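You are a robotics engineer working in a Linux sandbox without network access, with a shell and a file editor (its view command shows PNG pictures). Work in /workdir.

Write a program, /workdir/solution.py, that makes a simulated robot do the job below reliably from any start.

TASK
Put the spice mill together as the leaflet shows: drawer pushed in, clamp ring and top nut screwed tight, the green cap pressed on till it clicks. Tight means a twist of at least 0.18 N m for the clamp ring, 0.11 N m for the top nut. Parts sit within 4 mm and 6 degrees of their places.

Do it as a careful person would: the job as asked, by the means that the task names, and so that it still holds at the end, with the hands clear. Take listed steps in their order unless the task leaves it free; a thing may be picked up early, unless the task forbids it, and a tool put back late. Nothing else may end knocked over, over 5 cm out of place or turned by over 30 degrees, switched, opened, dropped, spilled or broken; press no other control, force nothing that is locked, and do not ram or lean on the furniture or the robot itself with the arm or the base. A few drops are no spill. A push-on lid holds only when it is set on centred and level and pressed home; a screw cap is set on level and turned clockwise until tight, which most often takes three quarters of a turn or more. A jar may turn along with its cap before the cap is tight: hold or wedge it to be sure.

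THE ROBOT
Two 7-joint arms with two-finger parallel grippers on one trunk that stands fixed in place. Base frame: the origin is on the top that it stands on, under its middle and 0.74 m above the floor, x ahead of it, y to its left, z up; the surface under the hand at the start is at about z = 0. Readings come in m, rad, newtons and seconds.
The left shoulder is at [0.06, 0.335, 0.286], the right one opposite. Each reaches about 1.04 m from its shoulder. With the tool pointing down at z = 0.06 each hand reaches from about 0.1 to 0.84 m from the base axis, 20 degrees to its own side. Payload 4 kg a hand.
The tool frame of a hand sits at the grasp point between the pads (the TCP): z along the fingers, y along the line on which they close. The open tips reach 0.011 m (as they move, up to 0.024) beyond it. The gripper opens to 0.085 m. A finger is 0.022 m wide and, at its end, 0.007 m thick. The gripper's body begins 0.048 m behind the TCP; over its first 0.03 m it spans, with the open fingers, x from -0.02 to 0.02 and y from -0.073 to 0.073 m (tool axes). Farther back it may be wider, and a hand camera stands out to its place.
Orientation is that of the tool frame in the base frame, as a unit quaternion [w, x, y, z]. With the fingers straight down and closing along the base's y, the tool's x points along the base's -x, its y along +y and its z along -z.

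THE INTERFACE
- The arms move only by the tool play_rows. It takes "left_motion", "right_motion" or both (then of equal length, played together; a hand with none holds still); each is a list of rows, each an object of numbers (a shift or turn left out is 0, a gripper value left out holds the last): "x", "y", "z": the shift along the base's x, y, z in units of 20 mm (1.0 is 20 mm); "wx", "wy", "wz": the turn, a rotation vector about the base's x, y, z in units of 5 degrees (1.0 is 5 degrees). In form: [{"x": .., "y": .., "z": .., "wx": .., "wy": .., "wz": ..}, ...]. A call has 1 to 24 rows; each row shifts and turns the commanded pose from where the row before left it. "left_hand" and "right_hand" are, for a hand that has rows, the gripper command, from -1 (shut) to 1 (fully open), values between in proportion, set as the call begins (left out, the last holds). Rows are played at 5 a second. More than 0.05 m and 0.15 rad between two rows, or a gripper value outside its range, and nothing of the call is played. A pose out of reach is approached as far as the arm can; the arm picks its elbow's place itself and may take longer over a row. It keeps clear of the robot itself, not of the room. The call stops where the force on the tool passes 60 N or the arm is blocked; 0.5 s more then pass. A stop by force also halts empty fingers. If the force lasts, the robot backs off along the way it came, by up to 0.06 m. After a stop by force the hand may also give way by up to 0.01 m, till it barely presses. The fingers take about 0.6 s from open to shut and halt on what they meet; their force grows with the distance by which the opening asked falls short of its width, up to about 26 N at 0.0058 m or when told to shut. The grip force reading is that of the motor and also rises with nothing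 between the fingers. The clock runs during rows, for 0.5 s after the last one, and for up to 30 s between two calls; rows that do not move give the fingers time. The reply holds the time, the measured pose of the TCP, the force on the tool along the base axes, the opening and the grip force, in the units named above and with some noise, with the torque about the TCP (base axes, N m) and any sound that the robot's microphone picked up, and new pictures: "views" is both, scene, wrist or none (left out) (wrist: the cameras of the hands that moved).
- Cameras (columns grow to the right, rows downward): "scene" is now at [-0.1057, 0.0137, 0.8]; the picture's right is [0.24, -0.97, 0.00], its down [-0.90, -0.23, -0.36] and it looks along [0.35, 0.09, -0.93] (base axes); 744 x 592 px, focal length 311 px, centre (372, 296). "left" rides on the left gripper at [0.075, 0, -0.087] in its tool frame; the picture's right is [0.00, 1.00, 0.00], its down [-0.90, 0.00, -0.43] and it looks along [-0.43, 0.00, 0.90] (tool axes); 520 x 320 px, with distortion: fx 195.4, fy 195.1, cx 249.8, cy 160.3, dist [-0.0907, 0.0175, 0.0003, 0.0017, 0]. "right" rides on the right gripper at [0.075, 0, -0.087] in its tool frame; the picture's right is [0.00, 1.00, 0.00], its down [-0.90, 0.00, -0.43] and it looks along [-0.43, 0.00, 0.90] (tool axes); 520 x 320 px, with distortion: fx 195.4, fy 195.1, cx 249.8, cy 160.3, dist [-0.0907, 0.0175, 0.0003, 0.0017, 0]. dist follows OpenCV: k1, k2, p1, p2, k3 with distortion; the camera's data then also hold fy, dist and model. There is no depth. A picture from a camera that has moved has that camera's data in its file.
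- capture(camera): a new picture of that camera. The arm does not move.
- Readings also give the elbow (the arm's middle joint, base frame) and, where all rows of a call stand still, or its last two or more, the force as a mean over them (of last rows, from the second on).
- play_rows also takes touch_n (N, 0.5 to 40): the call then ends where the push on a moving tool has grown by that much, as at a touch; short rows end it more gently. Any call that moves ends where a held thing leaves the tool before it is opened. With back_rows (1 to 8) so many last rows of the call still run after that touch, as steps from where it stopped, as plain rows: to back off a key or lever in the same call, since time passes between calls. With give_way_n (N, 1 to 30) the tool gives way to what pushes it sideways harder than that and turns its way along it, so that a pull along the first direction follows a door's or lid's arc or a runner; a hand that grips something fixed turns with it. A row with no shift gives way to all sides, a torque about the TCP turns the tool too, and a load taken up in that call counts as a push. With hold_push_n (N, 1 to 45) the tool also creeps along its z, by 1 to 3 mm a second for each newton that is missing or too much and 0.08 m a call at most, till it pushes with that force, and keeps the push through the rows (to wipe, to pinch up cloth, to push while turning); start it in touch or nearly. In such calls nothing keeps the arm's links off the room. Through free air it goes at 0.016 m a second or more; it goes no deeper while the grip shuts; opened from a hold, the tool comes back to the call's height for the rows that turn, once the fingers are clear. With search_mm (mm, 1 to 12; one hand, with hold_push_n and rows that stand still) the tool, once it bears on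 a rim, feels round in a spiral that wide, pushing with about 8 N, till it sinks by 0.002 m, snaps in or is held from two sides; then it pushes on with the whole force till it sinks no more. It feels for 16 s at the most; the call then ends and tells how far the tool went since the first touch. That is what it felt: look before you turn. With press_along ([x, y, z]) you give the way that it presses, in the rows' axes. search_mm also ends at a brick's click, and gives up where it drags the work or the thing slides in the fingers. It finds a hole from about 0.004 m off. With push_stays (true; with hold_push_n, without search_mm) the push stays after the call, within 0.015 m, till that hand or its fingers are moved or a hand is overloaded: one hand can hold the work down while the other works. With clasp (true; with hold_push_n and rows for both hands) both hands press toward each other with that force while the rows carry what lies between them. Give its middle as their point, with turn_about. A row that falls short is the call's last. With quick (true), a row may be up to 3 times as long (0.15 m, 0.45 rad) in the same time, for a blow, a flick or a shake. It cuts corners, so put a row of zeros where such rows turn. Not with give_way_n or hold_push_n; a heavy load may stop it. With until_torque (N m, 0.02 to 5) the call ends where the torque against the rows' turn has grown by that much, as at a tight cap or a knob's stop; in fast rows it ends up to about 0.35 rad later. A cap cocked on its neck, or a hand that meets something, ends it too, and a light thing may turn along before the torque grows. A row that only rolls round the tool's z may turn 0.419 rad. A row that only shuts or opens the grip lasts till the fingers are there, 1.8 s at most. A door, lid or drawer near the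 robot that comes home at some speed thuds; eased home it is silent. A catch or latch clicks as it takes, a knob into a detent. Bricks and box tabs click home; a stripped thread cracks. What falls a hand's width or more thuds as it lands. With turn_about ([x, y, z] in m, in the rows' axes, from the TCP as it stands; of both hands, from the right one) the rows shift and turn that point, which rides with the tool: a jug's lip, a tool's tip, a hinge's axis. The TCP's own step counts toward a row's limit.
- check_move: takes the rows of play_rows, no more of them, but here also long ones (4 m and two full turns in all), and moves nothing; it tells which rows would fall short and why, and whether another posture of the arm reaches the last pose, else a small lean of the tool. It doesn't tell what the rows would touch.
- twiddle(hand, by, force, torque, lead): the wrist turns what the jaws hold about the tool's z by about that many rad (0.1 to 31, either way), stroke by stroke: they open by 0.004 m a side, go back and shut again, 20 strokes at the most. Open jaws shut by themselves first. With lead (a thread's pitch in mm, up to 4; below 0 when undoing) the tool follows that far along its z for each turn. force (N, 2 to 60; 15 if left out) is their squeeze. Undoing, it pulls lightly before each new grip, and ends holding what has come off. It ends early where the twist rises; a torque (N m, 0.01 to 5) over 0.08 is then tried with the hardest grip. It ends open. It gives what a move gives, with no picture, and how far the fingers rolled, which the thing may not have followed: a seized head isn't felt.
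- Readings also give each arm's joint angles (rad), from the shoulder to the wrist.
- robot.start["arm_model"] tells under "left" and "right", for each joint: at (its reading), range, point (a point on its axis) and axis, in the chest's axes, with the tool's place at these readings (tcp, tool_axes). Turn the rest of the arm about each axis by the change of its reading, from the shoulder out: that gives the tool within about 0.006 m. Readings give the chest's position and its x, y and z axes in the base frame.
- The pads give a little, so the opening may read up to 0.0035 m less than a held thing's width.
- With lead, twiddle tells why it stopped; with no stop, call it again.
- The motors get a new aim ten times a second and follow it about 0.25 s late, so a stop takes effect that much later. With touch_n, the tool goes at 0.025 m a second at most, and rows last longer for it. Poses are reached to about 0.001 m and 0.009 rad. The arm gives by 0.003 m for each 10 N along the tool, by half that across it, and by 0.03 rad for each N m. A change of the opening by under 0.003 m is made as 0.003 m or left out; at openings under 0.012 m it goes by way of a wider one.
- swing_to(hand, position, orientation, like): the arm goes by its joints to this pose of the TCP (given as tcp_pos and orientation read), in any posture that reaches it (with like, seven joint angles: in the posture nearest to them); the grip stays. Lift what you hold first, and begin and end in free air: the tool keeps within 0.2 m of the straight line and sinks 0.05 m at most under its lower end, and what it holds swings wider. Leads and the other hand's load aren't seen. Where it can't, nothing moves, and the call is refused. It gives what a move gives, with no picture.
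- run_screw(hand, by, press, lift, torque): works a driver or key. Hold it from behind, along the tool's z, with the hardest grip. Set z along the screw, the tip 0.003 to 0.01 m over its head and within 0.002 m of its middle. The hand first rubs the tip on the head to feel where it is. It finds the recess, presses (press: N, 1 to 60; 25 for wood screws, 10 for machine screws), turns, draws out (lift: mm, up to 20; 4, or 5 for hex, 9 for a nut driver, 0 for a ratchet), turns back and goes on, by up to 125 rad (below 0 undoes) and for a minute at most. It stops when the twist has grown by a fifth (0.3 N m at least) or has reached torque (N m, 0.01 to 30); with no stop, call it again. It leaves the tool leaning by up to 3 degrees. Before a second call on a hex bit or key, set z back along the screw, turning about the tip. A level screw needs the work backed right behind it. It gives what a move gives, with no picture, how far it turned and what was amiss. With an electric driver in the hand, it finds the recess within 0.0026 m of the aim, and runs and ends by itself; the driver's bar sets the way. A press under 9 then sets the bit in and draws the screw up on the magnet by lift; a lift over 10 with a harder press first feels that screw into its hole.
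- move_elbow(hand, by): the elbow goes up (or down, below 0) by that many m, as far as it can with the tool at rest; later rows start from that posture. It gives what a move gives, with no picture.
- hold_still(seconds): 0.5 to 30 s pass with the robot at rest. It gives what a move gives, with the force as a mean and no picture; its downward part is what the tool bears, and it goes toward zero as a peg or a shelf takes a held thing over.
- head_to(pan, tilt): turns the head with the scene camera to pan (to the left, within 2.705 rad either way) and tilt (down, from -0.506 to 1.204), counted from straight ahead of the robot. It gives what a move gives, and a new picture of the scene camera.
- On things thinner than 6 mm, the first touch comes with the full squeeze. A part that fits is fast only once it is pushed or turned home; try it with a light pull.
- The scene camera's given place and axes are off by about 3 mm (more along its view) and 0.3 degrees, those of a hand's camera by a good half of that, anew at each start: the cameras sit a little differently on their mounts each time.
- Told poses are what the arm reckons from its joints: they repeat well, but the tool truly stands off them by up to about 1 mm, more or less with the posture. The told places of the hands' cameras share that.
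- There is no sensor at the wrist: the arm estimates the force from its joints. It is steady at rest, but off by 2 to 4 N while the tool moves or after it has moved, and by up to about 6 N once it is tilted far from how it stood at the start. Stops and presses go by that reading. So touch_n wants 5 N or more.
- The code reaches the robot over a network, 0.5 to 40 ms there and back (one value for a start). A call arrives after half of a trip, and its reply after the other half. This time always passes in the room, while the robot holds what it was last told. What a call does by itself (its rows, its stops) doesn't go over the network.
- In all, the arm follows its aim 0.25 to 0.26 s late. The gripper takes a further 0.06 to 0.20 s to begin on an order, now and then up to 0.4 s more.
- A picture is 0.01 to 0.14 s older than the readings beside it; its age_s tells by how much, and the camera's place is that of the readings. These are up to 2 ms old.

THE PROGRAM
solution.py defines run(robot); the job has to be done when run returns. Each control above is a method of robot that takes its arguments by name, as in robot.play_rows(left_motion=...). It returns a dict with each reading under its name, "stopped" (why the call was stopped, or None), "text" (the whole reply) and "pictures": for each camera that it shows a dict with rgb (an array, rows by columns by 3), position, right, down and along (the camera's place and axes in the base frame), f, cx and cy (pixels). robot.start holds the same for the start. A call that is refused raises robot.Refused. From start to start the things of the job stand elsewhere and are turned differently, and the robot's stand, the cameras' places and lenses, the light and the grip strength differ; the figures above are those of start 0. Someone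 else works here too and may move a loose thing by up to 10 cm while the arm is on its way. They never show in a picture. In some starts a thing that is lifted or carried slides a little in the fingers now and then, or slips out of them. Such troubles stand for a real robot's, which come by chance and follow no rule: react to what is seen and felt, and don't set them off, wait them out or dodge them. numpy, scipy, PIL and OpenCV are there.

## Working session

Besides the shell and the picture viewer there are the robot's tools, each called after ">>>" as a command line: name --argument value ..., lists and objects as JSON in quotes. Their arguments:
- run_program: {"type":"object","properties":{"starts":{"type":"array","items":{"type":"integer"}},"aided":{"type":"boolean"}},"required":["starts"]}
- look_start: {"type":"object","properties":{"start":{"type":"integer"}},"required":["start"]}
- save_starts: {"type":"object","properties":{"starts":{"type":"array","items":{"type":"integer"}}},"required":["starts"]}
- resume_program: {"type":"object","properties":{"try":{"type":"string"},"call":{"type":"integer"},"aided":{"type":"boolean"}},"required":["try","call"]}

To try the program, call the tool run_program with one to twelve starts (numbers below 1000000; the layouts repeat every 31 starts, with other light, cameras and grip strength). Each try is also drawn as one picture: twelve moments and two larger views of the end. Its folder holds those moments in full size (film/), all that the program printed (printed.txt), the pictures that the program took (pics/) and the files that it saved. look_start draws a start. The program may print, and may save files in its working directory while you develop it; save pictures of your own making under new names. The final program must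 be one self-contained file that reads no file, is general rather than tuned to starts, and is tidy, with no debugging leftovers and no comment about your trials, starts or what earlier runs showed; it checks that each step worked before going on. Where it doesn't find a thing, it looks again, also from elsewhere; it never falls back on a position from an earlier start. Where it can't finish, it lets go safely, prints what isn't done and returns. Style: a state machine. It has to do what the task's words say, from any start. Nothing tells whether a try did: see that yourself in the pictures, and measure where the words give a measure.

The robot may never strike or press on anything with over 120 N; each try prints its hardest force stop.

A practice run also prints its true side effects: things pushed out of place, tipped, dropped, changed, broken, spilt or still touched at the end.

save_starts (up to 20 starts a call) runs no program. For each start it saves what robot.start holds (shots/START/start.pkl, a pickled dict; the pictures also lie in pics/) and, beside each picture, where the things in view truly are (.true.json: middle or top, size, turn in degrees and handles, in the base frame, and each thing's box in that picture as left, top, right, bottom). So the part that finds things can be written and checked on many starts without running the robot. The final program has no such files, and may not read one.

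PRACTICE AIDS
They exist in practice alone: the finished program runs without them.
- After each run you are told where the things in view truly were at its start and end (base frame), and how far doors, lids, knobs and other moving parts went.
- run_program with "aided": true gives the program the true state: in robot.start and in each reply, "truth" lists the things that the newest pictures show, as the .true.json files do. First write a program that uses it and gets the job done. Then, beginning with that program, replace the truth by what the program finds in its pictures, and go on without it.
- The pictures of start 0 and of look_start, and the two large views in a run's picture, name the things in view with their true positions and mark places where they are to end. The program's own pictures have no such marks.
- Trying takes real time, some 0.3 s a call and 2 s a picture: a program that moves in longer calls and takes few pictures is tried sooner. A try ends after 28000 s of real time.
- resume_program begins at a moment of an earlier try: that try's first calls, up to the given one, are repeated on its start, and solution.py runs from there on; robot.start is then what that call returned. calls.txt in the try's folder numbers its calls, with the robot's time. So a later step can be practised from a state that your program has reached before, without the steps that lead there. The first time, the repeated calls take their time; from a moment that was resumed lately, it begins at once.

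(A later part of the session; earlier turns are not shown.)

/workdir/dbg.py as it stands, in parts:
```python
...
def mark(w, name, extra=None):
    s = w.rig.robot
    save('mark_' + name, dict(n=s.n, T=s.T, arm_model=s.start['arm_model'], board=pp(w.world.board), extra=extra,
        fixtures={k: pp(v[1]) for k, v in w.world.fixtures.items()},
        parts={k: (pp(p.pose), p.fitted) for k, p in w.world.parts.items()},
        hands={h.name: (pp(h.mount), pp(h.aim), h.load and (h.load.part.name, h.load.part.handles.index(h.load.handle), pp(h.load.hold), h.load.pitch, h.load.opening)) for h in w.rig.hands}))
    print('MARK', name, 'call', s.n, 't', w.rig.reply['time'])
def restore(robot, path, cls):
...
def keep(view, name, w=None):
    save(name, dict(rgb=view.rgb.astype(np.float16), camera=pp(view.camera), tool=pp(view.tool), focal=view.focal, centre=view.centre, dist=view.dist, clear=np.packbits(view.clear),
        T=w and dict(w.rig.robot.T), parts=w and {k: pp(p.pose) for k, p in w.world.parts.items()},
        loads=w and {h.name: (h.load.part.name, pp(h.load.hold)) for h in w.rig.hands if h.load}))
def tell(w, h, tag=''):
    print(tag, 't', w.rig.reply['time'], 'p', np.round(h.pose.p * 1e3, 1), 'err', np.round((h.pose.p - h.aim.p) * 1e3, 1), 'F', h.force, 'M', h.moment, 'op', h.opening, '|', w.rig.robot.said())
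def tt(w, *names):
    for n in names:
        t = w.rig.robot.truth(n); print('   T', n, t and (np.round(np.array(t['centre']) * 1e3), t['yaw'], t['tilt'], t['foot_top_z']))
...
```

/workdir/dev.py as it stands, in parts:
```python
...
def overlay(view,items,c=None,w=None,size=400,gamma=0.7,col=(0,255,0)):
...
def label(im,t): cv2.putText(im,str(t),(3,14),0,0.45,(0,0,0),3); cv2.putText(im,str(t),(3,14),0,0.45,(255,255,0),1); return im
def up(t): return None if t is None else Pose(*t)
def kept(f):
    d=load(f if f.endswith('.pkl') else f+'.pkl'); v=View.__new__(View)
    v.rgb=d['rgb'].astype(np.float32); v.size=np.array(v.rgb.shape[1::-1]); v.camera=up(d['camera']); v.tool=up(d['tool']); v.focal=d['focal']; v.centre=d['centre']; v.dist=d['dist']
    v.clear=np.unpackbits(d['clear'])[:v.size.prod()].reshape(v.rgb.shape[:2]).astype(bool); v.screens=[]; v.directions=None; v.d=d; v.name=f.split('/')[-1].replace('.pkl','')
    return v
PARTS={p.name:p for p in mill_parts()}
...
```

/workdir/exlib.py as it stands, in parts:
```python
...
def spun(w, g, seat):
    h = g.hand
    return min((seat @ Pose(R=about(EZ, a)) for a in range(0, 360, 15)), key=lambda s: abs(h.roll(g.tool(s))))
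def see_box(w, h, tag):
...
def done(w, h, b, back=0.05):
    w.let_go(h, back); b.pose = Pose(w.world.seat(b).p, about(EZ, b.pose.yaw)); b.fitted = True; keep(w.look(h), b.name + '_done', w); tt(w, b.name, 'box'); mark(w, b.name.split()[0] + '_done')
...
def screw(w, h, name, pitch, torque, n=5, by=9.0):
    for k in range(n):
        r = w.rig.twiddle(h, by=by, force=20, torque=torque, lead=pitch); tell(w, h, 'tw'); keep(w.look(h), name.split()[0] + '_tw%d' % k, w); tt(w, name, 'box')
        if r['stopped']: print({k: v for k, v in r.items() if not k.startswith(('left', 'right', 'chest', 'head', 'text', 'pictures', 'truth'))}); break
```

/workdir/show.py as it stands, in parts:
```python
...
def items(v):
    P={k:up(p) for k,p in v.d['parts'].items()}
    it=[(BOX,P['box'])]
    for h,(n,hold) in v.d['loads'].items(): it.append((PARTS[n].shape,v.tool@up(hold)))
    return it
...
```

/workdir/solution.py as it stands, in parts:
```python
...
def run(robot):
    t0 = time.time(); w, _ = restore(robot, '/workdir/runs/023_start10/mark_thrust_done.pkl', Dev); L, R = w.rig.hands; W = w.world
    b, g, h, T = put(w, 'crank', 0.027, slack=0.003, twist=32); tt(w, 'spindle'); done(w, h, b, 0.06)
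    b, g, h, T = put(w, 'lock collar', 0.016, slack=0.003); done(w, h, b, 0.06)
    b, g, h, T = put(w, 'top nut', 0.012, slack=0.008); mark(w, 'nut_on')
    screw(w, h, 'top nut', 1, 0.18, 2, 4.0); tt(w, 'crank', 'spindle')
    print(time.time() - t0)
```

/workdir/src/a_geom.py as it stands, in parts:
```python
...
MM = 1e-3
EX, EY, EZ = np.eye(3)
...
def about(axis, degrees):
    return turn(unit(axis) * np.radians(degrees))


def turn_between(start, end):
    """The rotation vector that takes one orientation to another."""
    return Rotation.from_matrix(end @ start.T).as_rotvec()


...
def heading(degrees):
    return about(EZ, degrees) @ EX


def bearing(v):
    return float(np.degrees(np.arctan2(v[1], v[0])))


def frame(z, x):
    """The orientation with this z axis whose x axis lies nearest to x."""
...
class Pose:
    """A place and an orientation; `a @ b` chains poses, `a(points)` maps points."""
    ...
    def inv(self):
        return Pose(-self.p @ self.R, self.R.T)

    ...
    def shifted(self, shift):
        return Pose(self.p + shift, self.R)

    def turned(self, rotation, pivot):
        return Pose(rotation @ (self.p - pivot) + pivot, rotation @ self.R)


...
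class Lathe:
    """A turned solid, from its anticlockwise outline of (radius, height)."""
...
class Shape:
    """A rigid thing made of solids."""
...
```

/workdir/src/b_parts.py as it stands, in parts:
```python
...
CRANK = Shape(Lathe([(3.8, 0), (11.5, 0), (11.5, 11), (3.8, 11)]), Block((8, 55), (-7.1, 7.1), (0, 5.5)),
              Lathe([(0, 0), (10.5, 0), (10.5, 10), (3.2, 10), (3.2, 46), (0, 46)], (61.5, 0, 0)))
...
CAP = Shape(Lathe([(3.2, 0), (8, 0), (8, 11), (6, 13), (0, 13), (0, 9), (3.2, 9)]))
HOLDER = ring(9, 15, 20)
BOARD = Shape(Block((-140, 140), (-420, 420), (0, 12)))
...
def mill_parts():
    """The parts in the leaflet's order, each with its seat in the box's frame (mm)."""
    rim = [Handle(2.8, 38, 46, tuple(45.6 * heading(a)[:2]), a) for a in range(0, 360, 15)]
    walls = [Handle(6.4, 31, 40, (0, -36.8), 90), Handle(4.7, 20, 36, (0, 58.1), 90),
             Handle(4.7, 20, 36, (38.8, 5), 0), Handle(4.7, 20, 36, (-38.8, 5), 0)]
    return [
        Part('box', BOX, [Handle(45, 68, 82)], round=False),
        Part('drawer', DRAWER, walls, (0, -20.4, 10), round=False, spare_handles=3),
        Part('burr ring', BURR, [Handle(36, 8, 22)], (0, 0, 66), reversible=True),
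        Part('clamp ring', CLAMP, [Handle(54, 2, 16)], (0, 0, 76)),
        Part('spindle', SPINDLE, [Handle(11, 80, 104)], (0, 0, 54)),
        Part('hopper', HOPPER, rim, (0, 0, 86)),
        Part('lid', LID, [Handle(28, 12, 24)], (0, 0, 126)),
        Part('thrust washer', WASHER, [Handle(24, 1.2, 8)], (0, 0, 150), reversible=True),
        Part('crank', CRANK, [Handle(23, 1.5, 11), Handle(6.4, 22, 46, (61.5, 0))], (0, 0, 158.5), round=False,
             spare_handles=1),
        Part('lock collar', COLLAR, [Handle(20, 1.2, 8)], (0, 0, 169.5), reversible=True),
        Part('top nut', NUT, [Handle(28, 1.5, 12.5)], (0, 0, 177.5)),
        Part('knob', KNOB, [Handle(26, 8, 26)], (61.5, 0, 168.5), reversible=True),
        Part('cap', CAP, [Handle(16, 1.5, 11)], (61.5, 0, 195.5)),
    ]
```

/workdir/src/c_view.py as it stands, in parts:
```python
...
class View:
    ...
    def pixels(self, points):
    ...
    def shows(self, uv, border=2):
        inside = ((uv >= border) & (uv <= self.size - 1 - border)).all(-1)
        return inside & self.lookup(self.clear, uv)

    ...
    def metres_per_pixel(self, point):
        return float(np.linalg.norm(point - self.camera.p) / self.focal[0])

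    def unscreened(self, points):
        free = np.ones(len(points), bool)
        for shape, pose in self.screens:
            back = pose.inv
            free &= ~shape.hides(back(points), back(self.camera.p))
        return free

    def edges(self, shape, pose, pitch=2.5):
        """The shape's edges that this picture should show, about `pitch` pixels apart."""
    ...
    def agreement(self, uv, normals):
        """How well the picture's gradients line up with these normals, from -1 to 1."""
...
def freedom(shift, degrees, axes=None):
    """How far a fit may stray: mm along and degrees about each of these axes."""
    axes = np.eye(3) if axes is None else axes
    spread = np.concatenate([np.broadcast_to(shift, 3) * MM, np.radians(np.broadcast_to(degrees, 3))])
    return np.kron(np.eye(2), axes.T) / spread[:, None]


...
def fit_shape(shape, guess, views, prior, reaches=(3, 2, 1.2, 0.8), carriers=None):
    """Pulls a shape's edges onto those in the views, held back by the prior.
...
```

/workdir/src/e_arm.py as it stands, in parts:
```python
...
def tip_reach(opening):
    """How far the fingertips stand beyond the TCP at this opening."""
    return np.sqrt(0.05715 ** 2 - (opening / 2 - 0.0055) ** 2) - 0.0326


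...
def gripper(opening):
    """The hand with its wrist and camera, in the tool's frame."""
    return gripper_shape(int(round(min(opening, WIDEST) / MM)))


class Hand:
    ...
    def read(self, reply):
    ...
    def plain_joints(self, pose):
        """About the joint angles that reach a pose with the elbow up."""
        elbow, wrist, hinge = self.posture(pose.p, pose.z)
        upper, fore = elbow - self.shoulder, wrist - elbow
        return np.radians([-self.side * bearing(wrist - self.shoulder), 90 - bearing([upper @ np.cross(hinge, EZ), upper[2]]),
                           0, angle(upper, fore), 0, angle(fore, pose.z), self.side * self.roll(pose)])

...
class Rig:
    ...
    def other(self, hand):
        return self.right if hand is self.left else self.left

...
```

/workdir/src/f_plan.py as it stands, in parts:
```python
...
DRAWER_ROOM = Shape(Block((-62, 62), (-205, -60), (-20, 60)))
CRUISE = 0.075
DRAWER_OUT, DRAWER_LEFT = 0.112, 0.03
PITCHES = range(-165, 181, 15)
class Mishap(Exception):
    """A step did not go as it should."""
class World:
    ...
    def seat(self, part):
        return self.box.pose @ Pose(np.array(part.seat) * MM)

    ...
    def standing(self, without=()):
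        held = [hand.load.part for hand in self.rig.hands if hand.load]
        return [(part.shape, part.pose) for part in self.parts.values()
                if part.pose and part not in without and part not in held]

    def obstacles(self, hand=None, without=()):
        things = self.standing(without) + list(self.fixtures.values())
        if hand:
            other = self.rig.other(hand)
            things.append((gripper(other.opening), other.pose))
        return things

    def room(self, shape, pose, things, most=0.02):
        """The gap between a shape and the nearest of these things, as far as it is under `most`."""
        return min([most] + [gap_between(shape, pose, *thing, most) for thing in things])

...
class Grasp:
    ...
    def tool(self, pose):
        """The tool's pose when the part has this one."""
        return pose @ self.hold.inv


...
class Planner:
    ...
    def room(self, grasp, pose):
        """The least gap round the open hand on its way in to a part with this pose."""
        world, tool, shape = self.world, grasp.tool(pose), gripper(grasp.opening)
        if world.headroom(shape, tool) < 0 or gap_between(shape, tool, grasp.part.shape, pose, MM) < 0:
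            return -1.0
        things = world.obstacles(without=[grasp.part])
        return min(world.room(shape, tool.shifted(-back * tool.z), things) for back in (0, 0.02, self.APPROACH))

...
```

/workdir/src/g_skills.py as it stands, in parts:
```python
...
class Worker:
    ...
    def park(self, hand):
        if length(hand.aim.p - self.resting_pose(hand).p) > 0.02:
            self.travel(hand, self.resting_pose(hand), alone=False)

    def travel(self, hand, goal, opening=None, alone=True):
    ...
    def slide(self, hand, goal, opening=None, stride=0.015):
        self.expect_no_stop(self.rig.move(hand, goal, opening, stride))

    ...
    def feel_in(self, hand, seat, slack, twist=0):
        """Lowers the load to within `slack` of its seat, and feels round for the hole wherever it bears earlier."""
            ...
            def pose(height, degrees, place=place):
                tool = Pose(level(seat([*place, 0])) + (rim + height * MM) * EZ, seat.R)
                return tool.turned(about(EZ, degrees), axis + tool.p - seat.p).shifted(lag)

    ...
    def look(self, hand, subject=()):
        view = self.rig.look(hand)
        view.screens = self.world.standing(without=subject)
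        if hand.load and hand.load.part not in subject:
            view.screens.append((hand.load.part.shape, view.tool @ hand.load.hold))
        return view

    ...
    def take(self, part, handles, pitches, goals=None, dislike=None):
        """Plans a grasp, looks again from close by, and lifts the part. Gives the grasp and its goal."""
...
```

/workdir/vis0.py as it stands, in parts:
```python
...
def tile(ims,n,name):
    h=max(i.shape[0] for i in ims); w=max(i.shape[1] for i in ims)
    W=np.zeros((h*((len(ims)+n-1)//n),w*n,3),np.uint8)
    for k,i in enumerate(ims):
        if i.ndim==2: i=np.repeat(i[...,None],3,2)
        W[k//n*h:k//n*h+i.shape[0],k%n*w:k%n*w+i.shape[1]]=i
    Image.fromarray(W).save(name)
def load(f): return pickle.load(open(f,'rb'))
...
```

```bash
cd /workdir; cat >> src/c_view.py <<'E'


def grid(step, *reaches):
    """Shifts (m) on a grid of this step that reaches so many mm either way along each axis."""
    return np.array(list(itertools.product(*(np.arange(-(r // step), r // step + 0.5) * step for r in reaches)))) * MM


def sweep(shape, view, pose, shifts):
    """How well the picture's edges agree with a shape's at each of these shifts from a pose."""
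    middle = pose(shape.middle)
    points, tangents = shape.edges(pose.inv(view.camera.p), max(3 * view.metres_per_pixel(middle), shape.radius / 12))
    placed = pose(points)
    normals = view.normals(placed, tangents @ pose.R.T)[1]
    uv = view.pixels(placed + shifts[:, None])
    seen = view.shows(uv) & view.unscreened(placed)
    return (view.agreement(uv, normals) * seen).sum(1) / (seen.sum(1) + 0.25 * len(points))


def find_shape(shape, view, poses, shifts, prior, carrier=Pose(), tries=4):
    """Sweeps a shape over all these poses and shifts, and gives the best fit from the likeliest of them."""
    scores = np.array([sweep(shape, view, carrier @ pose, shifts @ carrier.R.T) for pose in poses])
    fits = []
    for _ in range(tries):
        i, j = np.unravel_index(np.argmax(scores), scores.shape)
        fits.append(fit_shape(shape, poses[i].shifted(shifts[j]), [view], prior, (2, 1.5, 1.2, 0.8), [carrier]))
        scores[max(0, i - 1):i + 2, np.linalg.norm(shifts - shifts[j], axis=1) < 2.5 * MM] = -np.inf
    return max(fits, key=lambda fit: fit.support * fit.samples / (fit.samples + 15))
E
sed -i 's/Handle(23, 1.5, 11), Handle(6.4/Handle(23, 1.5, 11, wall=90), Handle(6.4/' src/b_parts.py
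cat > t.py <<'E'
from dev import *
ims=[]
for f in ['018_start10/burr ring_over','019_start10/clamp ring_over','023_start10/spindle_over','023_start10/hopper_over','023_start10/lid_over','023_start10/thrust washer_over','024_start10/crank_over','024_start10/lock collar_over','024_start10/top nut_over','017_start10/dith79','017_start10/dith94','017_start10/dith110']:
    v=kept('runs/'+f); (h,(n,hold)),=v.d['loads'].items(); hold=up(hold); sh=PARTS[n].shape
    pad=np.array([0,0,0.018])
    poses=[hold.turned(about(EY,a),pad) for a in range(-15,16,5)]
    t=time.time(); f=find_shape(sh,v,poses,grid(1,8,0,0),freedom((2,.3,.2),(.1,3,.1 if PARTS[n].round else 3)),v.tool)
    print(n,(f.pose.p-hold.p)*1e3,np.degrees(turn_between(hold.R,f.pose.R)),round(f.support,2),f.samples,round(time.time()-t,2))
    sc=np.array([sweep(sh,v,v.tool@p,grid(1,8,0,0)@v.tool.R.T) for p in poses]); print('   ',sc.max(1),sc.argmax(1)-8)
    ims.append(label(overlay(v,[(sh,v.tool@f.pose)],(v.tool@f.pose).p,max(0.05,min(0.12,sh.radius*2.3)),400),n))
tile(ims,4,'pics/t.png')
E
python3 t.py
```

```text
burr ring [0.27 0.04 0.01] [-0.    2.36  0.  ] 0.67 132 0.06
    [0.29 0.33 0.44 0.52 0.49 0.39 0.32] [ 1  0  1 -1  0 -2  0]
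clamp ring [0.32 0.04 0.04] [0.   2.59 0.  ] 0.57 264 0.07
    [0.38 0.46 0.46 0.55 0.55 0.36 0.29] [ 1  2  1 -1  1  3  3]
spindle [0.19 0.04 0.  ] [ 0.   -0.21  0.  ] 0.4 183 0.06
    [0.14 0.14 0.25 0.28 0.28 0.31 0.26] [-8 -3  6  1  4  0 -6]
hopper [-2.14  0.07  0.01] [ 0.   -0.51  0.  ] 0.39 354 0.08
    [0.29 0.33 0.36 0.41 0.39 0.33 0.31] [-1 -1 -3 -2  0 -3 -4]
lid [-0.88  0.04  0.04] [-0.    0.73  0.  ] 0.71 222 0.06
    [0.42 0.46 0.48 0.55 0.51 0.46 0.41] [-1 -1 -2 -1 -1 -1 -2]
thrust washer [-0.06  0.07 -0.02] [ 0.    6.43 -0.  ] 0.61 61 0.04
    [0.6  0.58 0.58 0.54 0.55 0.49 0.44] [ 1  0  0 -1 -1 -1  0]
crank [-5.36  0.39  1.11] [-0.06  7.46  0.72] 0.55 57 0.06
    [0.23 0.25 0.25 0.28 0.26 0.24 0.21] [-4 -5 -6 -6 -6 -6 -5]
lock collar [ 1.72  0.05 -0.12] [ 0.    8.99 -0.  ] 0.47 42 0.03
    [0.42 0.4  0.44 0.42 0.46 0.47 0.4 ] [1 0 0 0 1 1 2]
top nut [-0.69  0.1   0.01] [ 0.  2. -0.] 0.6 81 0.04
    [0.35 0.35 0.4  0.45 0.42 0.35 0.3 ] [ 0 -1 -2 -1 -1  1 -1]
burr ring [ 0.77 -0.04 -0.04] [ 0.    3.33 -0.  ] 0.63 130 0.05
    [0.3  0.3  0.36 0.45 0.5  0.4  0.33] [ 0  1  1  0  0 -1  0]
burr ring [ 0.94  0.05 -0.05] [ 0.   3.8 -0. ] 0.65 131 0.04
    [0.32 0.32 0.39 0.47 0.49 0.49 0.45] [1 0 1 1 0 0 0]
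burr ring [ 0.95  0.02 -0.06] [ 0.    4.35 -0.  ] 0.63 131 0.04
    [0.21 0.27 0.32 0.42 0.44 0.35 0.28] [ 2  0  2  0  0 -1  0]
```

View /workdir/pics/t.png

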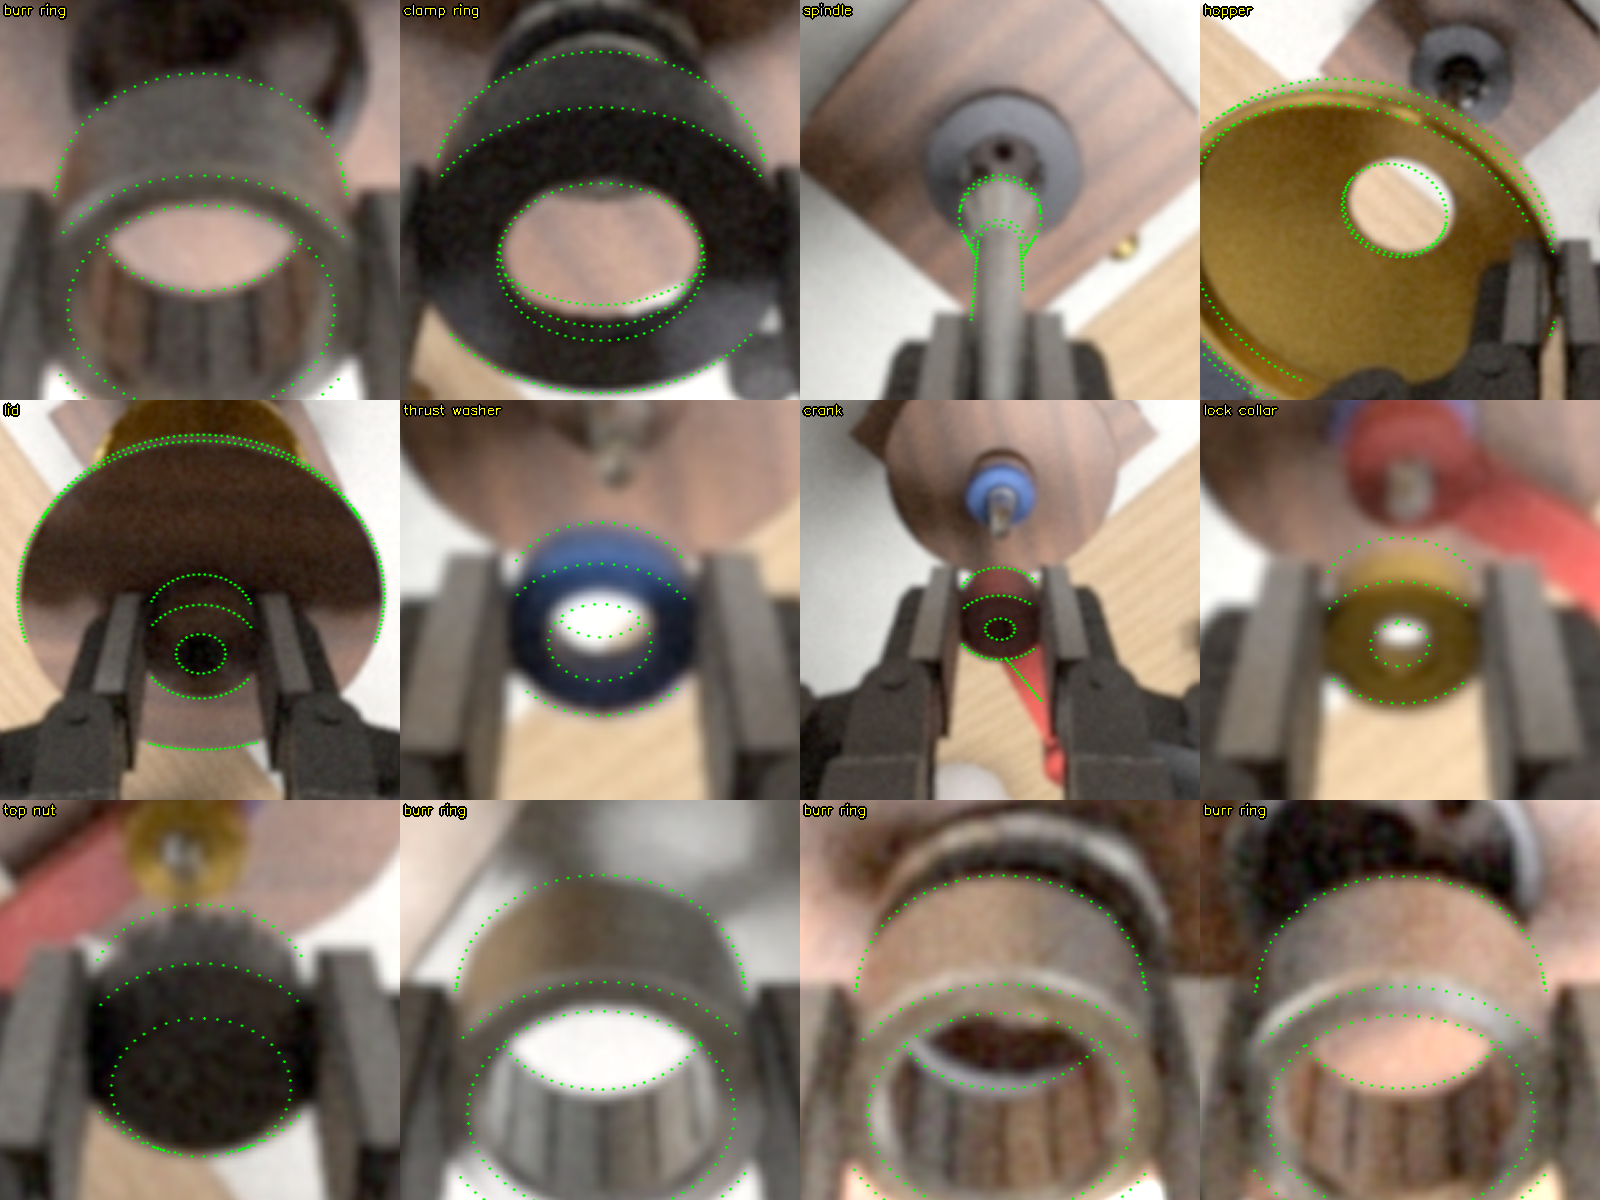

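```bash
cd /workdir; python3 - <<'E'
s=open('src/f_plan.py').read()
s=s.replace('''CRUISE = 0.075
''','''ROLLING_HAND = Shape(Lathe([(0, 0), (38, 0), (38, 36), (57, 36), (57, 70), (68, 70), (68, 94), (96, 94), (96, 138),
                            (60, 138), (60, 340), (0, 340)]))
CRUISE = 0.075
''')
s+='''
    def crank_stop(self, hand):
        """A pose in which the shut fingers stand in the crank's way, clear of the hand that turns the nut."""
        world, crank = self.world, self.world.parts['crank']
        axis = world.seat(crank).p + 5 * MM * EZ
        tip, shape = tip_reach(0), gripper(0)
        options = []
        for ahead, slope, skew, roll in itertools.product(range(35, 326, 15), (10, 20, 30, 40), (0, 30, -30),
                                                          (0, 45, -45, 90, -90)):
            side = crank.pose.yaw - ahead
            z = -heading(side + skew) * np.cos(np.radians(slope)) - EZ * np.sin(np.radians(slope))
            p = axis + PIN[0] * heading(side) - (tip - 14 * MM) * z
            tool = Pose(p, frame(z, EZ) @ about(EZ, roll))
            strain = max(hand.strain(tool.shifted(-back * z)) for back in (0, self.APPROACH))
            options.append((strain + abs(skew) / 100 + abs(roll) / 300 + ahead / 1000, len(options), strain, tool))
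        things = world.obstacles() + [(ROLLING_HAND, world.seat(world.parts['top nut']))]
        for _, _, strain, tool in sorted(options):
            if strain < 1 and min(world.room(shape, tool.shifted(-back * tool.z), things)
                                  for back in (0, self.APPROACH)) > 0.012:
                return tool
        raise Mishap('the %s hand cannot reach the crank' % hand.name)
'''
open('src/f_plan.py','w').write(s)
s=open('src/b_parts.py').read()
s=s.replace('''HOLDER = ring''','''PIN = np.array([61.5, 0, 0]) * MM
HOLDER = ring''')
s=s.replace("(0, 0, 158.5)","(0, 0, 158)").replace("(0, 0, 169.5)","(0, 0, 170)").replace("(0, 0, 177.5)","(0, 0, 178)").replace("(61.5, 0, 168.5)","(61.5, 0, 168)").replace("(61.5, 0, 195.5)","(61.5, 0, 195)")
open('src/b_parts.py','w').write(s)
E
cat fake.py | head -40; cat > t.py <<'E'
from dev import *
import dev
exec(open('dbg.py').read())
start=load('shots/10/start.pkl')
class Rb: pass
rb=Rb(); rb.start=start; rb.Refused=Exception
w,_=restore(rb,'runs/024_start10/mark_nut_on.pkl',Worker); W=w.world
for h in w.rig.hands: h.pose=h.aim
cr=W.parts['crank']
for h in w.rig.hands:
  for yaw in range(0,360,45):
    cr.pose=Pose(W.seat(cr).p,about(EZ,yaw)); t=time.time()
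    try:
        T=w.planner.crank_stop(h); print(h.name,yaw,round(bearing(T.p-cr.pose.p)),T.p,T.z,round(h.roll(T)),round(h.strain(T),2),np.degrees(h.plain_joints(T)).round(),round(time.time()-t,1))
    except Mishap as e: print(h.name,yaw,e)
E
python3 t.py
```

```text
"""kinematic stand-in: checks that code runs (no pictures)"""
import sys,pickle,numpy as np,json,time
exec(compile(open('solution.py').read(),'solution.py','exec'))
class Fake:
    class Refused(Exception): pass
    def __init__(s,n):
        s.start=pickle.load(open(f'shots/{n}/start.pkl','rb')); T={}
        for c in ['scene','left','right']:
            for t in json.load(open(f'shots/{n}/pics/000_{c}.true.json'))['things']: T[t['name']]=t
        s.start['truth']=list(T.values())
if __name__=='__main__':
    for n in range(16):
        w=Worker(Spy(Fake(n))); from_truth(w)
        for h in w.rig.hands: h.pose=h.aim=w.resting_pose(h)
        t=time.time(); site,bl=w.planner.site(); print(n,site.p,round(site.yaw),site is w.world.box.pose,[b.name for b in bl],round(time.time()-t,1))
left 0 the left hand cannot reach the crank
left 45 the left hand cannot reach the crank
left 90 the left hand cannot reach the crank
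left 135 the left hand cannot reach the crank
left 180 the left hand cannot reach the crank
left 225 the left hand cannot reach the crank
left 270 the left hand cannot reach the crank
left 315 the left hand cannot reach the crank
right 0 the right hand cannot reach the crank
right 45 the right hand cannot reach the crank
right 90 the right hand cannot reach the crank
right 135 the right hand cannot reach the crank
right 180 the right hand cannot reach the crank
right 225 the right hand cannot reach the crank
right 270 the right hand cannot reach the crank
right 315 the right hand cannot reach the crank
```

```bash
cd /workdir; cat >> t.py <<'E'
h=w.rig.left; axis=W.seat(cr).p+5*MM*EZ; cr.pose=Pose(W.seat(cr).p,about(EZ,180))
for side,slope,roll in itertools.product((45,90,135),(10,20,30,40),(0,90)):
    z=-heading(side)*np.cos(np.radians(slope))-EZ*np.sin(np.radians(slope)); p=axis+PIN[0]*heading(side)-(tip_reach(0)-.014)*z; T=Pose(p,frame(z,EZ)@about(EZ,roll))
    g={k:round(W.room(gripper(0),T,[(q.shape,q.pose)])*1e3) for k,q in W.parts.items()}; g['roll']=round(W.room(gripper(0),T,[(ROLLING_HAND,W.seat(W.parts['top nut']))])*1e3)
    print(side,slope,roll,round(h.strain(T),2),round(h.strain(T.shifted(-.045*z)),2),round(h.roll(T)),{k:v for k,v in g.items() if v<20})
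E
python3 t.py | tail -24
```

```text
45 10 0 0.49 0.73 105 {'hopper': 16, 'lid': 12, 'roll': 8}
45 10 90 1.55 1.56 -165 {'hopper': 14, 'lid': 10, 'roll': 12}
45 20 0 0.14 0.41 105 {'hopper': 13, 'lid': 9, 'roll': 11}
45 20 90 1.56 1.56 -165 {'hopper': 16, 'lid': 12, 'roll': 8}
45 30 0 0.09 0.1 104 {'hopper': 15, 'lid': 11, 'roll': -8}
45 30 90 1.58 1.57 -166 {'hopper': 15, 'lid': 11, 'roll': 11}
45 40 0 0.06 0.07 103 {'hopper': 18, 'lid': 13, 'roll': -21}
45 40 90 1.6 1.59 -167 {'hopper': 18, 'lid': 13, 'roll': -1}
90 10 0 0.72 0.49 114 {'hopper': 17, 'lid': 12, 'roll': 8}
90 10 90 1.34 1.22 -156 {'hopper': 14, 'lid': 10, 'roll': 12}
90 20 0 0.89 0.68 102 {'hopper': 13, 'lid': 9, 'roll': 11}
90 20 90 1.62 1.49 -168 {'hopper': 15, 'lid': 12, 'roll': 8}
90 30 0 0.85 0.63 89 {'hopper': 14, 'lid': 11, 'roll': -8}
90 30 90 1.89 1.8 179 {'hopper': 14, 'lid': 11, 'roll': 11}
90 40 0 0.58 0.34 77 {'hopper': 18, 'lid': 13, 'roll': -21}
90 40 90 1.61 1.7 167 {'hopper': 18, 'lid': 13, 'roll': -1}
135 10 0 2.0 2.0 117 {'hopper': 16, 'lid': 12, 'crank': 15, 'roll': 8}
135 10 90 2.0 2.0 -153 {'hopper': 14, 'lid': 10, 'crank': 13, 'roll': 12}
135 20 0 2.0 2.0 -137 {'hopper': 13, 'lid': 9, 'crank': 14, 'roll': 11}
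135 20 90 2.0 2.0 -47 {'hopper': 15, 'lid': 12, 'crank': 13, 'roll': 8}
135 30 0 2.0 2.0 -64 {'hopper': 14, 'lid': 11, 'crank': 13, 'roll': -8}
135 30 90 2.0 2.0 26 {'hopper': 14, 'lid': 11, 'crank': 12, 'roll': 11}
135 40 0 2.0 2.0 -25 {'hopper': 17, 'lid': 13, 'crank': 12, 'roll': -21}
135 40 90 2.0 2.0 65 {'hopper': 17, 'lid': 13, 'crank': 12, 'roll': -1}
```

```bash
cd /workdir; sed -i 's/axis = world.seat(crank).p + 5 \* MM \* EZ/axis = world.seat(crank).p + 7 * MM * EZ/; s/(tip - 14 \* MM) \* z/(tip - 10 * MM) * z/; s/for back in (0, self.APPROACH)) > 0.012:/for back in (0, self.APPROACH)) > 0.009:/' src/f_plan.py; python3 t.py | head -16
cat > ex.py <<'E'
def in_hand(w, g, v, tag):
    b = g.part; v.screens = []
    f = find_shape(b.shape, v, [g.hold], grid(1, 8, 0, 0), freedom((2, .3, .2), (.1, .1, .1 if b.round else 2)), v.tool)
    print(tag, 'in hand', (f.pose.p - g.hold.p) * 1e3, np.degrees(turn_between(g.hold.R, f.pose.R)), round(f.support, 2), f.samples); tt(w, b.name)
    g.hold = Pose(g.hold.p + (f.pose.p - g.hold.p) * [1, 0, 0], f.pose.R if not b.round else g.hold.R)
def relocate(w, v, name, prior, shifts=None):
    p = w.world.parts[name]; v.screens = w.world.standing(without=[p]) + [(h.load.part.shape, h.pose @ h.load.hold) for h in w.rig.hands if h.load]
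    f = fit_shape(p.shape, p.pose, [v], prior, (2, 1.5, 1.2, 0.8))
    print('  fit', name, f.pose.p * 1e3, np.degrees(turn_between(p.pose.R, f.pose.R)), round(f.support, 2), f.samples); tt(w, name); p.pose = f.pose
def see_crank(w, v):
    W = w.world; c = W.parts['crank']; v.screens = W.standing(without=[c]) + [(h.load.part.shape, h.pose @ h.load.hold) for h in w.rig.hands if h.load]
    f = find_shape(CRANK, v, [Pose(W.seat(c).p, about(EZ, a)) for a in range(0, 360, 2)], grid(1, 0, 0, 0), freedom((1, 1, 0.3), (1, 1, 3)))
    print('  crank', f.pose.p * 1e3, round(f.pose.yaw, 1), round(f.pose.tilt, 1), round(f.support, 2), f.samples, 'pin', f.pose(PIN + 0.046 * EZ) * 1e3); tt(w, 'crank'); c.pose = f.pose
def put2(w, name, entry, slack=0.003, twist=0, hover=0.03):
    W = w.world; b = W.parts[name]; g = take(w, name); h = g.hand
    def seat():
        if name in ('knob', 'cap'): return Pose(W.parts['crank'].pose(PIN + 0.046 * EZ) * [1, 1, 0] + EZ * W.seat(b).p[2])
        return Pose([*W.parts['lid'].pose.p[:2], W.seat(b).p[2]], W.box.pose.R)
    w.travel(h, g.tool(spun(w, g, seat())).shifted((entry + hover) * EZ)); mark(w, name.split()[0] + '_over')
    v = see_box(w, h, name + '_over'); relocate(w, v, 'lid', freedom((2, 2, 0.2), 0.1))
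    if name in ('knob', 'cap'): see_crank(w, v)
    in_hand(w, g, v, name); T = g.tool(spun(w, g, seat()))
    w.slide(h, T.shifted((entry + 0.004) * EZ)); print('    err', T.inv(h.pose.p)[:2] * 1e3)
    try: w.feel_in(h, T, slack, twist)
    except Mishap as e: print('MISHAP', e)
    print(name, 'in', T.inv(h.pose.p) * 1e3, 'F', h.force); keep(w.look(h), name + '_in', w); tt(w, name, 'spindle')
    return b, g, h, T
def run(robot):
    t0 = time.time(); w, _ = restore(robot, '/workdir/runs/023_start10/mark_thrust_done.pkl', Dev); L, R = w.rig.hands; W = w.world
    b, g, h, T = put2(w, 'crank', 0.027, twist=32); done(w, h, b, 0.06)
    b, g, h, T = put2(w, 'lock collar', 0.016); done(w, h, b, 0.06)
    b, g, h, T = put2(w, 'top nut', 0.012, slack=0.008); see_crank(w, w.look(h)); mark(w, 'nut_on')
    o = w.rig.other(h); B = w.planner.crank_stop(o); print('stop', B.p, B.z, o.roll(B))
    w.travel(o, B.shifted(-0.045 * B.z), 0, alone=False); w.slide(o, B); tell(w, o, 'blocker'); keep(w.look(o), 'blocker', w); mark(w, 'blocked')
    screw(w, h, 'top nut', 2, 0.17, 5, 9.0); tt(w, 'crank', 'spindle', 'lock collar'); tell(w, o, 'blocker'); keep(w.look(o), 'blocker2', w)
    w.slide(o, B.shifted(-0.045 * B.z)); w.park(o)
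    h.load = None; b.pose = W.seat(b); w.slide(h, h.aim.shifted(0.06 * EZ)); v = see_box(w, h, 'nut_done'); see_crank(w, v); tt(w, 'top nut', 'lock collar', 'spindle', 'lid'); mark(w, 'nut_done')
    print(time.time() - t0)
E
./mk
```

```text
left 0 -155 [ 0.24 -0.02  0.18] [ 0.85  0.4  -0.34] -104 0.09 [  99.   50.    0.   99.    0.   89. -104.] 0.6
left 45 -155 [ 0.24 -0.02  0.18] [ 0.85  0.4  -0.34] -104 0.09 [  99.   50.    0.   99.    0.   89. -104.] 0.6
left 90 55 [0.35 0.07 0.18] [-0.54 -0.77 -0.34] 103 0.08 [  3.  49.   0. 103.   0.  86. 103.] 0.5
left 135 70 [0.34 0.08 0.18] [-0.32 -0.88 -0.34] 102 0.05 [ -3.  44.   0. 120.   0.  77. 102.] 0.5
left 180 70 [0.34 0.08 0.18] [-0.32 -0.88 -0.34] 102 0.05 [ -3.  44.   0. 120.   0.  77. 102.] 0.5
left 225 70 [0.34 0.08 0.18] [-0.32 -0.88 -0.34] 102 0.05 [ -3.  44.   0. 120.   0.  77. 102.] 0.6
left 270 -155 [ 0.24 -0.02  0.18] [ 0.85  0.4  -0.34] -104 0.09 [  99.   50.    0.   99.    0.   89. -104.] 0.6
left 315 -155 [ 0.24 -0.02  0.18] [ 0.85  0.4  -0.34] -104 0.09 [  99.   50.    0.   99.    0.   89. -104.] 0.6
right 0 -65 [ 0.34 -0.06  0.18] [-0.4   0.85 -0.34] -99 0.0 [  2.  45.   0. 115.   0.  79.  99.] 0.6
right 45 -65 [ 0.34 -0.06  0.18] [-0.4   0.85 -0.34] -99 0.0 [  2.  45.   0. 115.   0.  79.  99.] 0.6
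right 90 -65 [ 0.34 -0.06  0.18] [-0.4   0.85 -0.34] -99 0.0 [  2.  45.   0. 115.   0.  79.  99.] 0.6
right 135 -65 [ 0.34 -0.06  0.18] [-0.4   0.85 -0.34] -99 0.0 [  2.  45.   0. 115.   0.  79.  99.] 0.6
right 180 -65 [ 0.34 -0.06  0.18] [-0.4   0.85 -0.34] -99 0.0 [  2.  45.   0. 115.   0.  79.  99.] 0.6
right 225 160 [0.24 0.04 0.18] [ 0.88 -0.32 -0.34] 101 0.01 [ 101.   50.    0.  100.    0.   87. -101.] 0.7
right 270 160 [0.24 0.04 0.18] [ 0.88 -0.32 -0.34] 101 0.01 [ 101.   50.    0.  100.    0.   87. -101.] 0.6
right 315 -80 [ 0.32 -0.06  0.18] [-0.16  0.93 -0.34] -98 0.0 [ -2.  42.   0. 132.   0.  71.  98.] 0.5
```

>>> resume_program --try "023_start10" --call 168 --aided true

```text
start 10: the program ran to its end; ended at 722 s after 68 calls; force stops 0; side effects: none; picture: runs/025_start10/film.png
truly, at the start (base frame, m): spice mill box middle [0.311, 0.1, 0.053], turned 92.0 degrees; mill drawer middle [0.375, 0.387, 0.032], turned 22.0 degrees; burr ring middle [0.22, 0.309, 0.023], turned 34.0 degrees; mill spindle middle [0.39, 0.22, 0.078], turned -90.0 degrees; mill hopper middle [0.459, -0.171, 0.035], turned -78.0 degrees; hopper lid middle [0.365, -0.298, 0.024], turned -90.0 degrees; thrust washer middle [0.446, 0.282, 0.016], turned 127.0 degrees; mill crank middle [0.256, -0.201, 0.035], turned 175.0 degrees; lock collar middle [0.34, 0.29, 0.016], turned -90.0 degrees; crank knob middle [0.15, -0.108, 0.013], turned 73.0 degrees; clamp ring middle [0.165, 0.183, 0.008], turned 162.0 degrees; top nut middle [0.288, -0.148, 0.021], turned -17.0 degrees; knob cap middle [0.245, -0.313, 0.019], turned -169.0 degrees; spice mill leaflet middle [0.58, 0.26, 0.133], turned -90.0 degrees; white work board middle [0.34, 0.07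, 0.012], turned -90.0 degrees
truly, at the end (base frame, m): spice mill box middle [0.311, 0.01, 0.053], turned -90.0 degrees; mill drawer middle [0.291, 0.011, 0.042], turned -90.0 degrees; mill hopper middle [0.311, 0.01, 0.121], turned 32.0 degrees; hopper lid middle [0.31, 0.011, 0.15], turned -28.0 degrees; thrust washer middle [0.31, 0.011, 0.166], turned 121.0 degrees; mill crank middle [0.311, 0.044, 0.193], turned 90.0 degrees; lock collar middle [0.311, 0.012, 0.187], turned 151.0 degrees; crank knob middle [0.15, -0.108, 0.013], turned 73.0 degrees; top nut middle [0.311, 0.012, 0.199], turned -54.0 degrees; knob cap middle [0.245, -0.313, 0.019], turned -169.0 degrees; white work board middle [0.34, 0.07, 0.012], turned -90.0 degrees; checked towel middle [0.325, 0.62, 0.024], its own corners [[0.222, 0.707, 0.005], [0.299, 0.627, 0.001], [0.443, 0.628, 0.001], [0.359, 0.512, 0.002]], 16% lying open; spice mill leaflet middle [0.58, 0.26, 0.133], turned -90.0 degrees
[-0.37 -0.87 -0.34] 102.2732680933343
blocker t 509.9 p [340.5  80.2 181.5] err [-0.4 -0.  -0.3] F [-0.2 -6.2  0.2] M [ 0.27  0.15 -0.39] op 0.0 | 
MARK blocked call 221 t 510.6
tw t 547.9 p [311.5  10.9 220.1] err [0. 0. 0.] F [-0.2 -1.1  1.3] M [ 0.15 -0.15  0.09] op 0.042 | fingers rolled: 9.006 | strokes: 4
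   T top nut (array([311.,  10., 204.]), 166.0, 0, [0.195, 0.212])
   T box (array([311.,  10.,  53.]), -90.0, 0, [0.012, 0.094])
tw t 595.6 p [310.6  10.9 219.8] err [0. 0. 0.] F [0.2 0.2 0.1] M [ 0.04 -0.06  0.07] op 0.042 | fingers rolled: 9.006 | strokes: 4
   T top nut (array([311.,  11., 202.]), 13.0, 0, [0.194, 0.211])
   T box (array([311.,  10.,  53.]), -90.0, 0, [0.012, 0.094])
tw t 643.8 p [309.9  10.8 219.1] err [0. 0. 0.] F [-0.8 -0.7  0.8] M [ 0.25 -0.01  0.18] op 0.042 | fingers rolled: 9.006 | strokes: 5
   T top nut (array([311.,  11., 201.]), -138.0, 0, [0.192, 0.209])
   T box (array([311.,  10.,  53.]), -90.0, 0, [0.012, 0.094])
tw t 692.4 p [308.5  10.7 218.9] err [0. 0. 0.] F [-0.2 -0.4 -0.5] M [ 0.17 -0.09  0.07] op 0.042 | fingers rolled: 9.006 | strokes: 5
   T top nut (array([311.,  12., 200.]), 71.0, 0, [0.191, 0.208])
   T box (array([311.,  10.,  53.]), -90.0, 0, [0.012, 0.094])
tw t 712.8 p [308.4  11.1 218.9] err [0. 0. 0.] F [-0.1 -0.6 -1.9] M [ 0.19 -0.07  0.06] op 0.0428 | fingers rolled: 2.025 | strokes: 3 | stopped: the twist at the wrist rose to the torque asked for
   T top nut (array([311.,  12., 199.]), -54.0, 1, [0.191, 0.208])
   T box (array([311.,  10.,  53.]), -90.0, 0, [0.012, 0.094])
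{'stopped': 'the twist at the wrist rose to the torque asked for', 'time': 712.8, 'fingers rolled': 2.025, 'strokes': 3}
   T crank (array([311.,  44., 193.]), 90.0, 1, [0.17, 0.217])
   T spindle (array([312.,  11., 132.]), -77.0, 0, [0.066, 0.197])
   T lock collar (array([311.,  12., 187.]), 151.0, 1, [0.183, 0.191])
blocker t 713.6 p [340.8  80.5 181.6] err [-0.1  0.3 -0.2] F [ 0.5 -5.   1.1] M [ 0.32  0.14 -0.31] op 0.0 | 
nut_done box [-0.07 -1.09  0.  ] -0.13 0.69 188
  crank [311.1   10.09 169.95] 89.9 0.0 0.55 129 pin [311.19  71.61 215.93]
   T crank (array([311.,  44., 193.]), 90.0, 1, [0.17, 0.217])
   T top nut (array([311.,  12., 199.]), -54.0, 1, [0.191, 0.208])
   T lock collar (array([311.,  12., 187.]), 151.0, 1, [0.183, 0.191])
   T spindle (array([312.,  11., 132.]), -77.0, 0, [0.066, 0.197])
   T lid (array([310.,  11., 150.]), -28.0, 0, [0.138, 0.162])
MARK nut_done call 236 t 722.1
1050.1951115131378
```

```bash
cd /workdir; head -42 runs/025_start10/printed.txt | cut -c1-170; grep -n "twiddle\|swing" runs/025_start10/joints.txt | cut -c1-170
```

```text
crank left seen [ 0.19  0.6  -0.  ] 0.62 open 0.037 pitch 0
taken t 427.3 p [ 286.5 -203.6   72.9] err [ 0.2 -0.6  0.2] F [ 0.1 -1.8  0.5] M [ 0.17 -0.05 -0.11] op 0.0223 | 
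MARK crank_over call 176 t 429.9
crank_over box [-0.03 -0.36 -0.02] 0.04 0.64 154
  fit lid [311.32  10.98 138.44] [0. 0. 0.] 0.55 168
   T lid (array([312.,  10., 150.]), -30.0, 0, [0.138, 0.162])
crank in hand [-1.11 -0.03 -0.01] [-0.   -0.   -0.26] 0.56 161
   T crank (array([290.,  34., 250.]), 135.0, 0, [0.227, 0.273])
    err [-0.94  0.28]
   peck 0 [0. 0.] [0.31 0.06] -2.6 [-0.2 -1.6 -0.4]
   peck 0 [0. 0.] [-0.11 -0.08] -2.1 [ 0.3 -0.8  0.7]
crank in [ 0.25 -0.79 -1.35] F [ 0.4 -1.9  4.2]
   T crank (array([283.,  18., 194.]), 166.0, 0, [0.171, 0.217])
   T spindle (array([313.,  10., 132.]), -77.0, 1, [0.066, 0.198])
   T crank (array([280.,  20., 192.]), 163.0, 3, [0.167, 0.218])
   T box (array([311.,  10.,  53.]), -90.0, 0, [0.012, 0.094])
MARK crank_done call 187 t 451.5
lock collar left seen [ 0.06 -0.81 -0.01] 0.77 open 0.034 pitch 0
taken t 461.1 p [339.9 289.4  72.7] err [-0.2  0.1  0.1] F [ 0.1 -0.5  1.1] M [ 0.04  0.02 -0.25] op 0.0199 | 
MARK lock_over call 195 t 463.8
lock collar_over box [0.04 0.04 0.02] -0.03 0.63 154
  fit lid [310.73  11.31 138.44] [-0.  0.  0.] 0.57 166
   T lid (array([312.,  10., 150.]), -30.0, 0, [0.138, 0.162])
lock collar in hand [ 0.02 -0.    0.01] [-0.  0.  0.] 0.52 45
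   T lock collar (array([311.,  11., 232.]), -135.0, 0, [0.228, 0.236])
    err [-0.32 -0.32]
lock collar in [-0.1   0.17 -1.13] F [ 1.1 -2.6  2.2]
   T lock collar (array([311.,  12., 187.]), -135.0, 1, [0.183, 0.191])
   T spindle (array([312.,  10., 132.]), -78.0, 1, [0.066, 0.197])
   T lock collar (array([310.,  11., 187.]), -135.0, 4, [0.182, 0.192])
   T box (array([311.,  10.,  53.]), -90.0, 0, [0.012, 0.094])
MARK lock_done call 202 t 473.2
top nut right seen [ 0.68 -0.08 -0.01] 0.49 open 0.042 pitch 0
taken t 491.6 p [ 289.  -148.6   72.2] err [ 0.4 -0.5 -0.2] F [-0.7 -1.3 -0.9] M [ 0.22 -0.23  0.02] op 0.0276 | 
MARK top_over call 212 t 496.3
top nut_over box [ 0.75  1.56 -0.03] -0.09 0.8 189
  fit lid [310.97  10.3  138.44] [ 0. -0. -0.] 0.61 160
   T lid (array([311.,  11., 150.]), -30.0, 0, [0.138, 0.162])
top nut in hand [-1.6   0.    0.03] [-0.  0.  0.] 0.61 84
   T top nut (array([311.,  11., 241.]), -38.0, 0, [0.233, 0.25])
    err [-0.37 -0.25]
top nut in [-0.07  0.27 -5.96] F [ 0.3 -0.4  1.2]
2:170 420.9 swing_to left 0 [ 256.4 -201.2  106. ] [ 1.22  0.79  0.01  1.33 -0.01  1.02 -1.12] [0.17 0.05 0.58] [ 0.8 -1.6  1.2] 0.0384 
21:189 455.2 swing_to left 0 [340.7 289.8  86.5] [ 0.15  0.36  0.02  2.33 -0.02  0.45 -0.11] [0.21 0.31 0.68] [ 0.3 -1.9  1.1] 0.0336 
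36:204 481.0 swing_to left 0 [179.8 673.  329.7] [-1.19  0.13  0.06  1.64 -0.01  1.37  1.25] [0.08 0.38 0.7 ] [-0.4 -1.2 -0.4] 0.034 
44:212 496.3 swing_to right 0 [310.2  10.6 256.7] [ 0.92  0.32 -0.02  1.64  0.01  1.19  0.11] [ 0.15 -0.23  0.69] [-1.3 -1.6 -1.8] 0.0276 
51:219 508.7 swing_to left 0 [356.9 119.  197.3] [-0.59  0.9  -0.68  1.96 -0.65  1.1   2.44] [0.33 0.52 0.55] [-1.2 -4.1  0.5] 0.0 
54:222 547.9 twiddle right 0 [311.5  10.9 220.1] [ 1.43  0.4   0.68  1.74 -0.27  1.09 -2.33] [ 0.09 -0.17  0.67] [-0.2 -1.1  1.3] 0.042 fingers rolled: 9.006 | strokes: 4
56:224 595.6 twiddle right 0 [310.6  10.9 219.8] [ 1.47  0.4   0.74  1.75 -0.29  1.08 -1.89] [ 0.08 -0.16  0.67] [0.2 0.2 0.1] 0.042 fingers rolled: 9.006 | strokes: 4
58:226 643.8 twiddle right 0 [309.9  10.8 219.1] [ 1.38  0.37  0.59  1.76 -0.22  1.05 -1.54] [ 0.1  -0.18  0.68] [-0.8 -0.7  0.8] 0.042 fingers rolled: 9.006 | strokes: 5
60:228 692.4 twiddle right 0 [308.5  10.7 218.9] [ 1.44  0.37  0.67  1.78 -0.25  1.04 -1.07] [ 0.09 -0.18  0.68] [-0.2 -0.4 -0.5] 0.042 fingers rolled: 9.006 | strokes: 5
62:230 712.8 twiddle right 0 [308.4  11.1 218.9] [ 1.66  0.45  1.01  1.78 -0.42  1.1  -2.26] [ 0.05 -0.14  0.66] [-0.1 -0.6 -1.9] 0.0428 fingers rolled: 2.025 | strokes: 
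```

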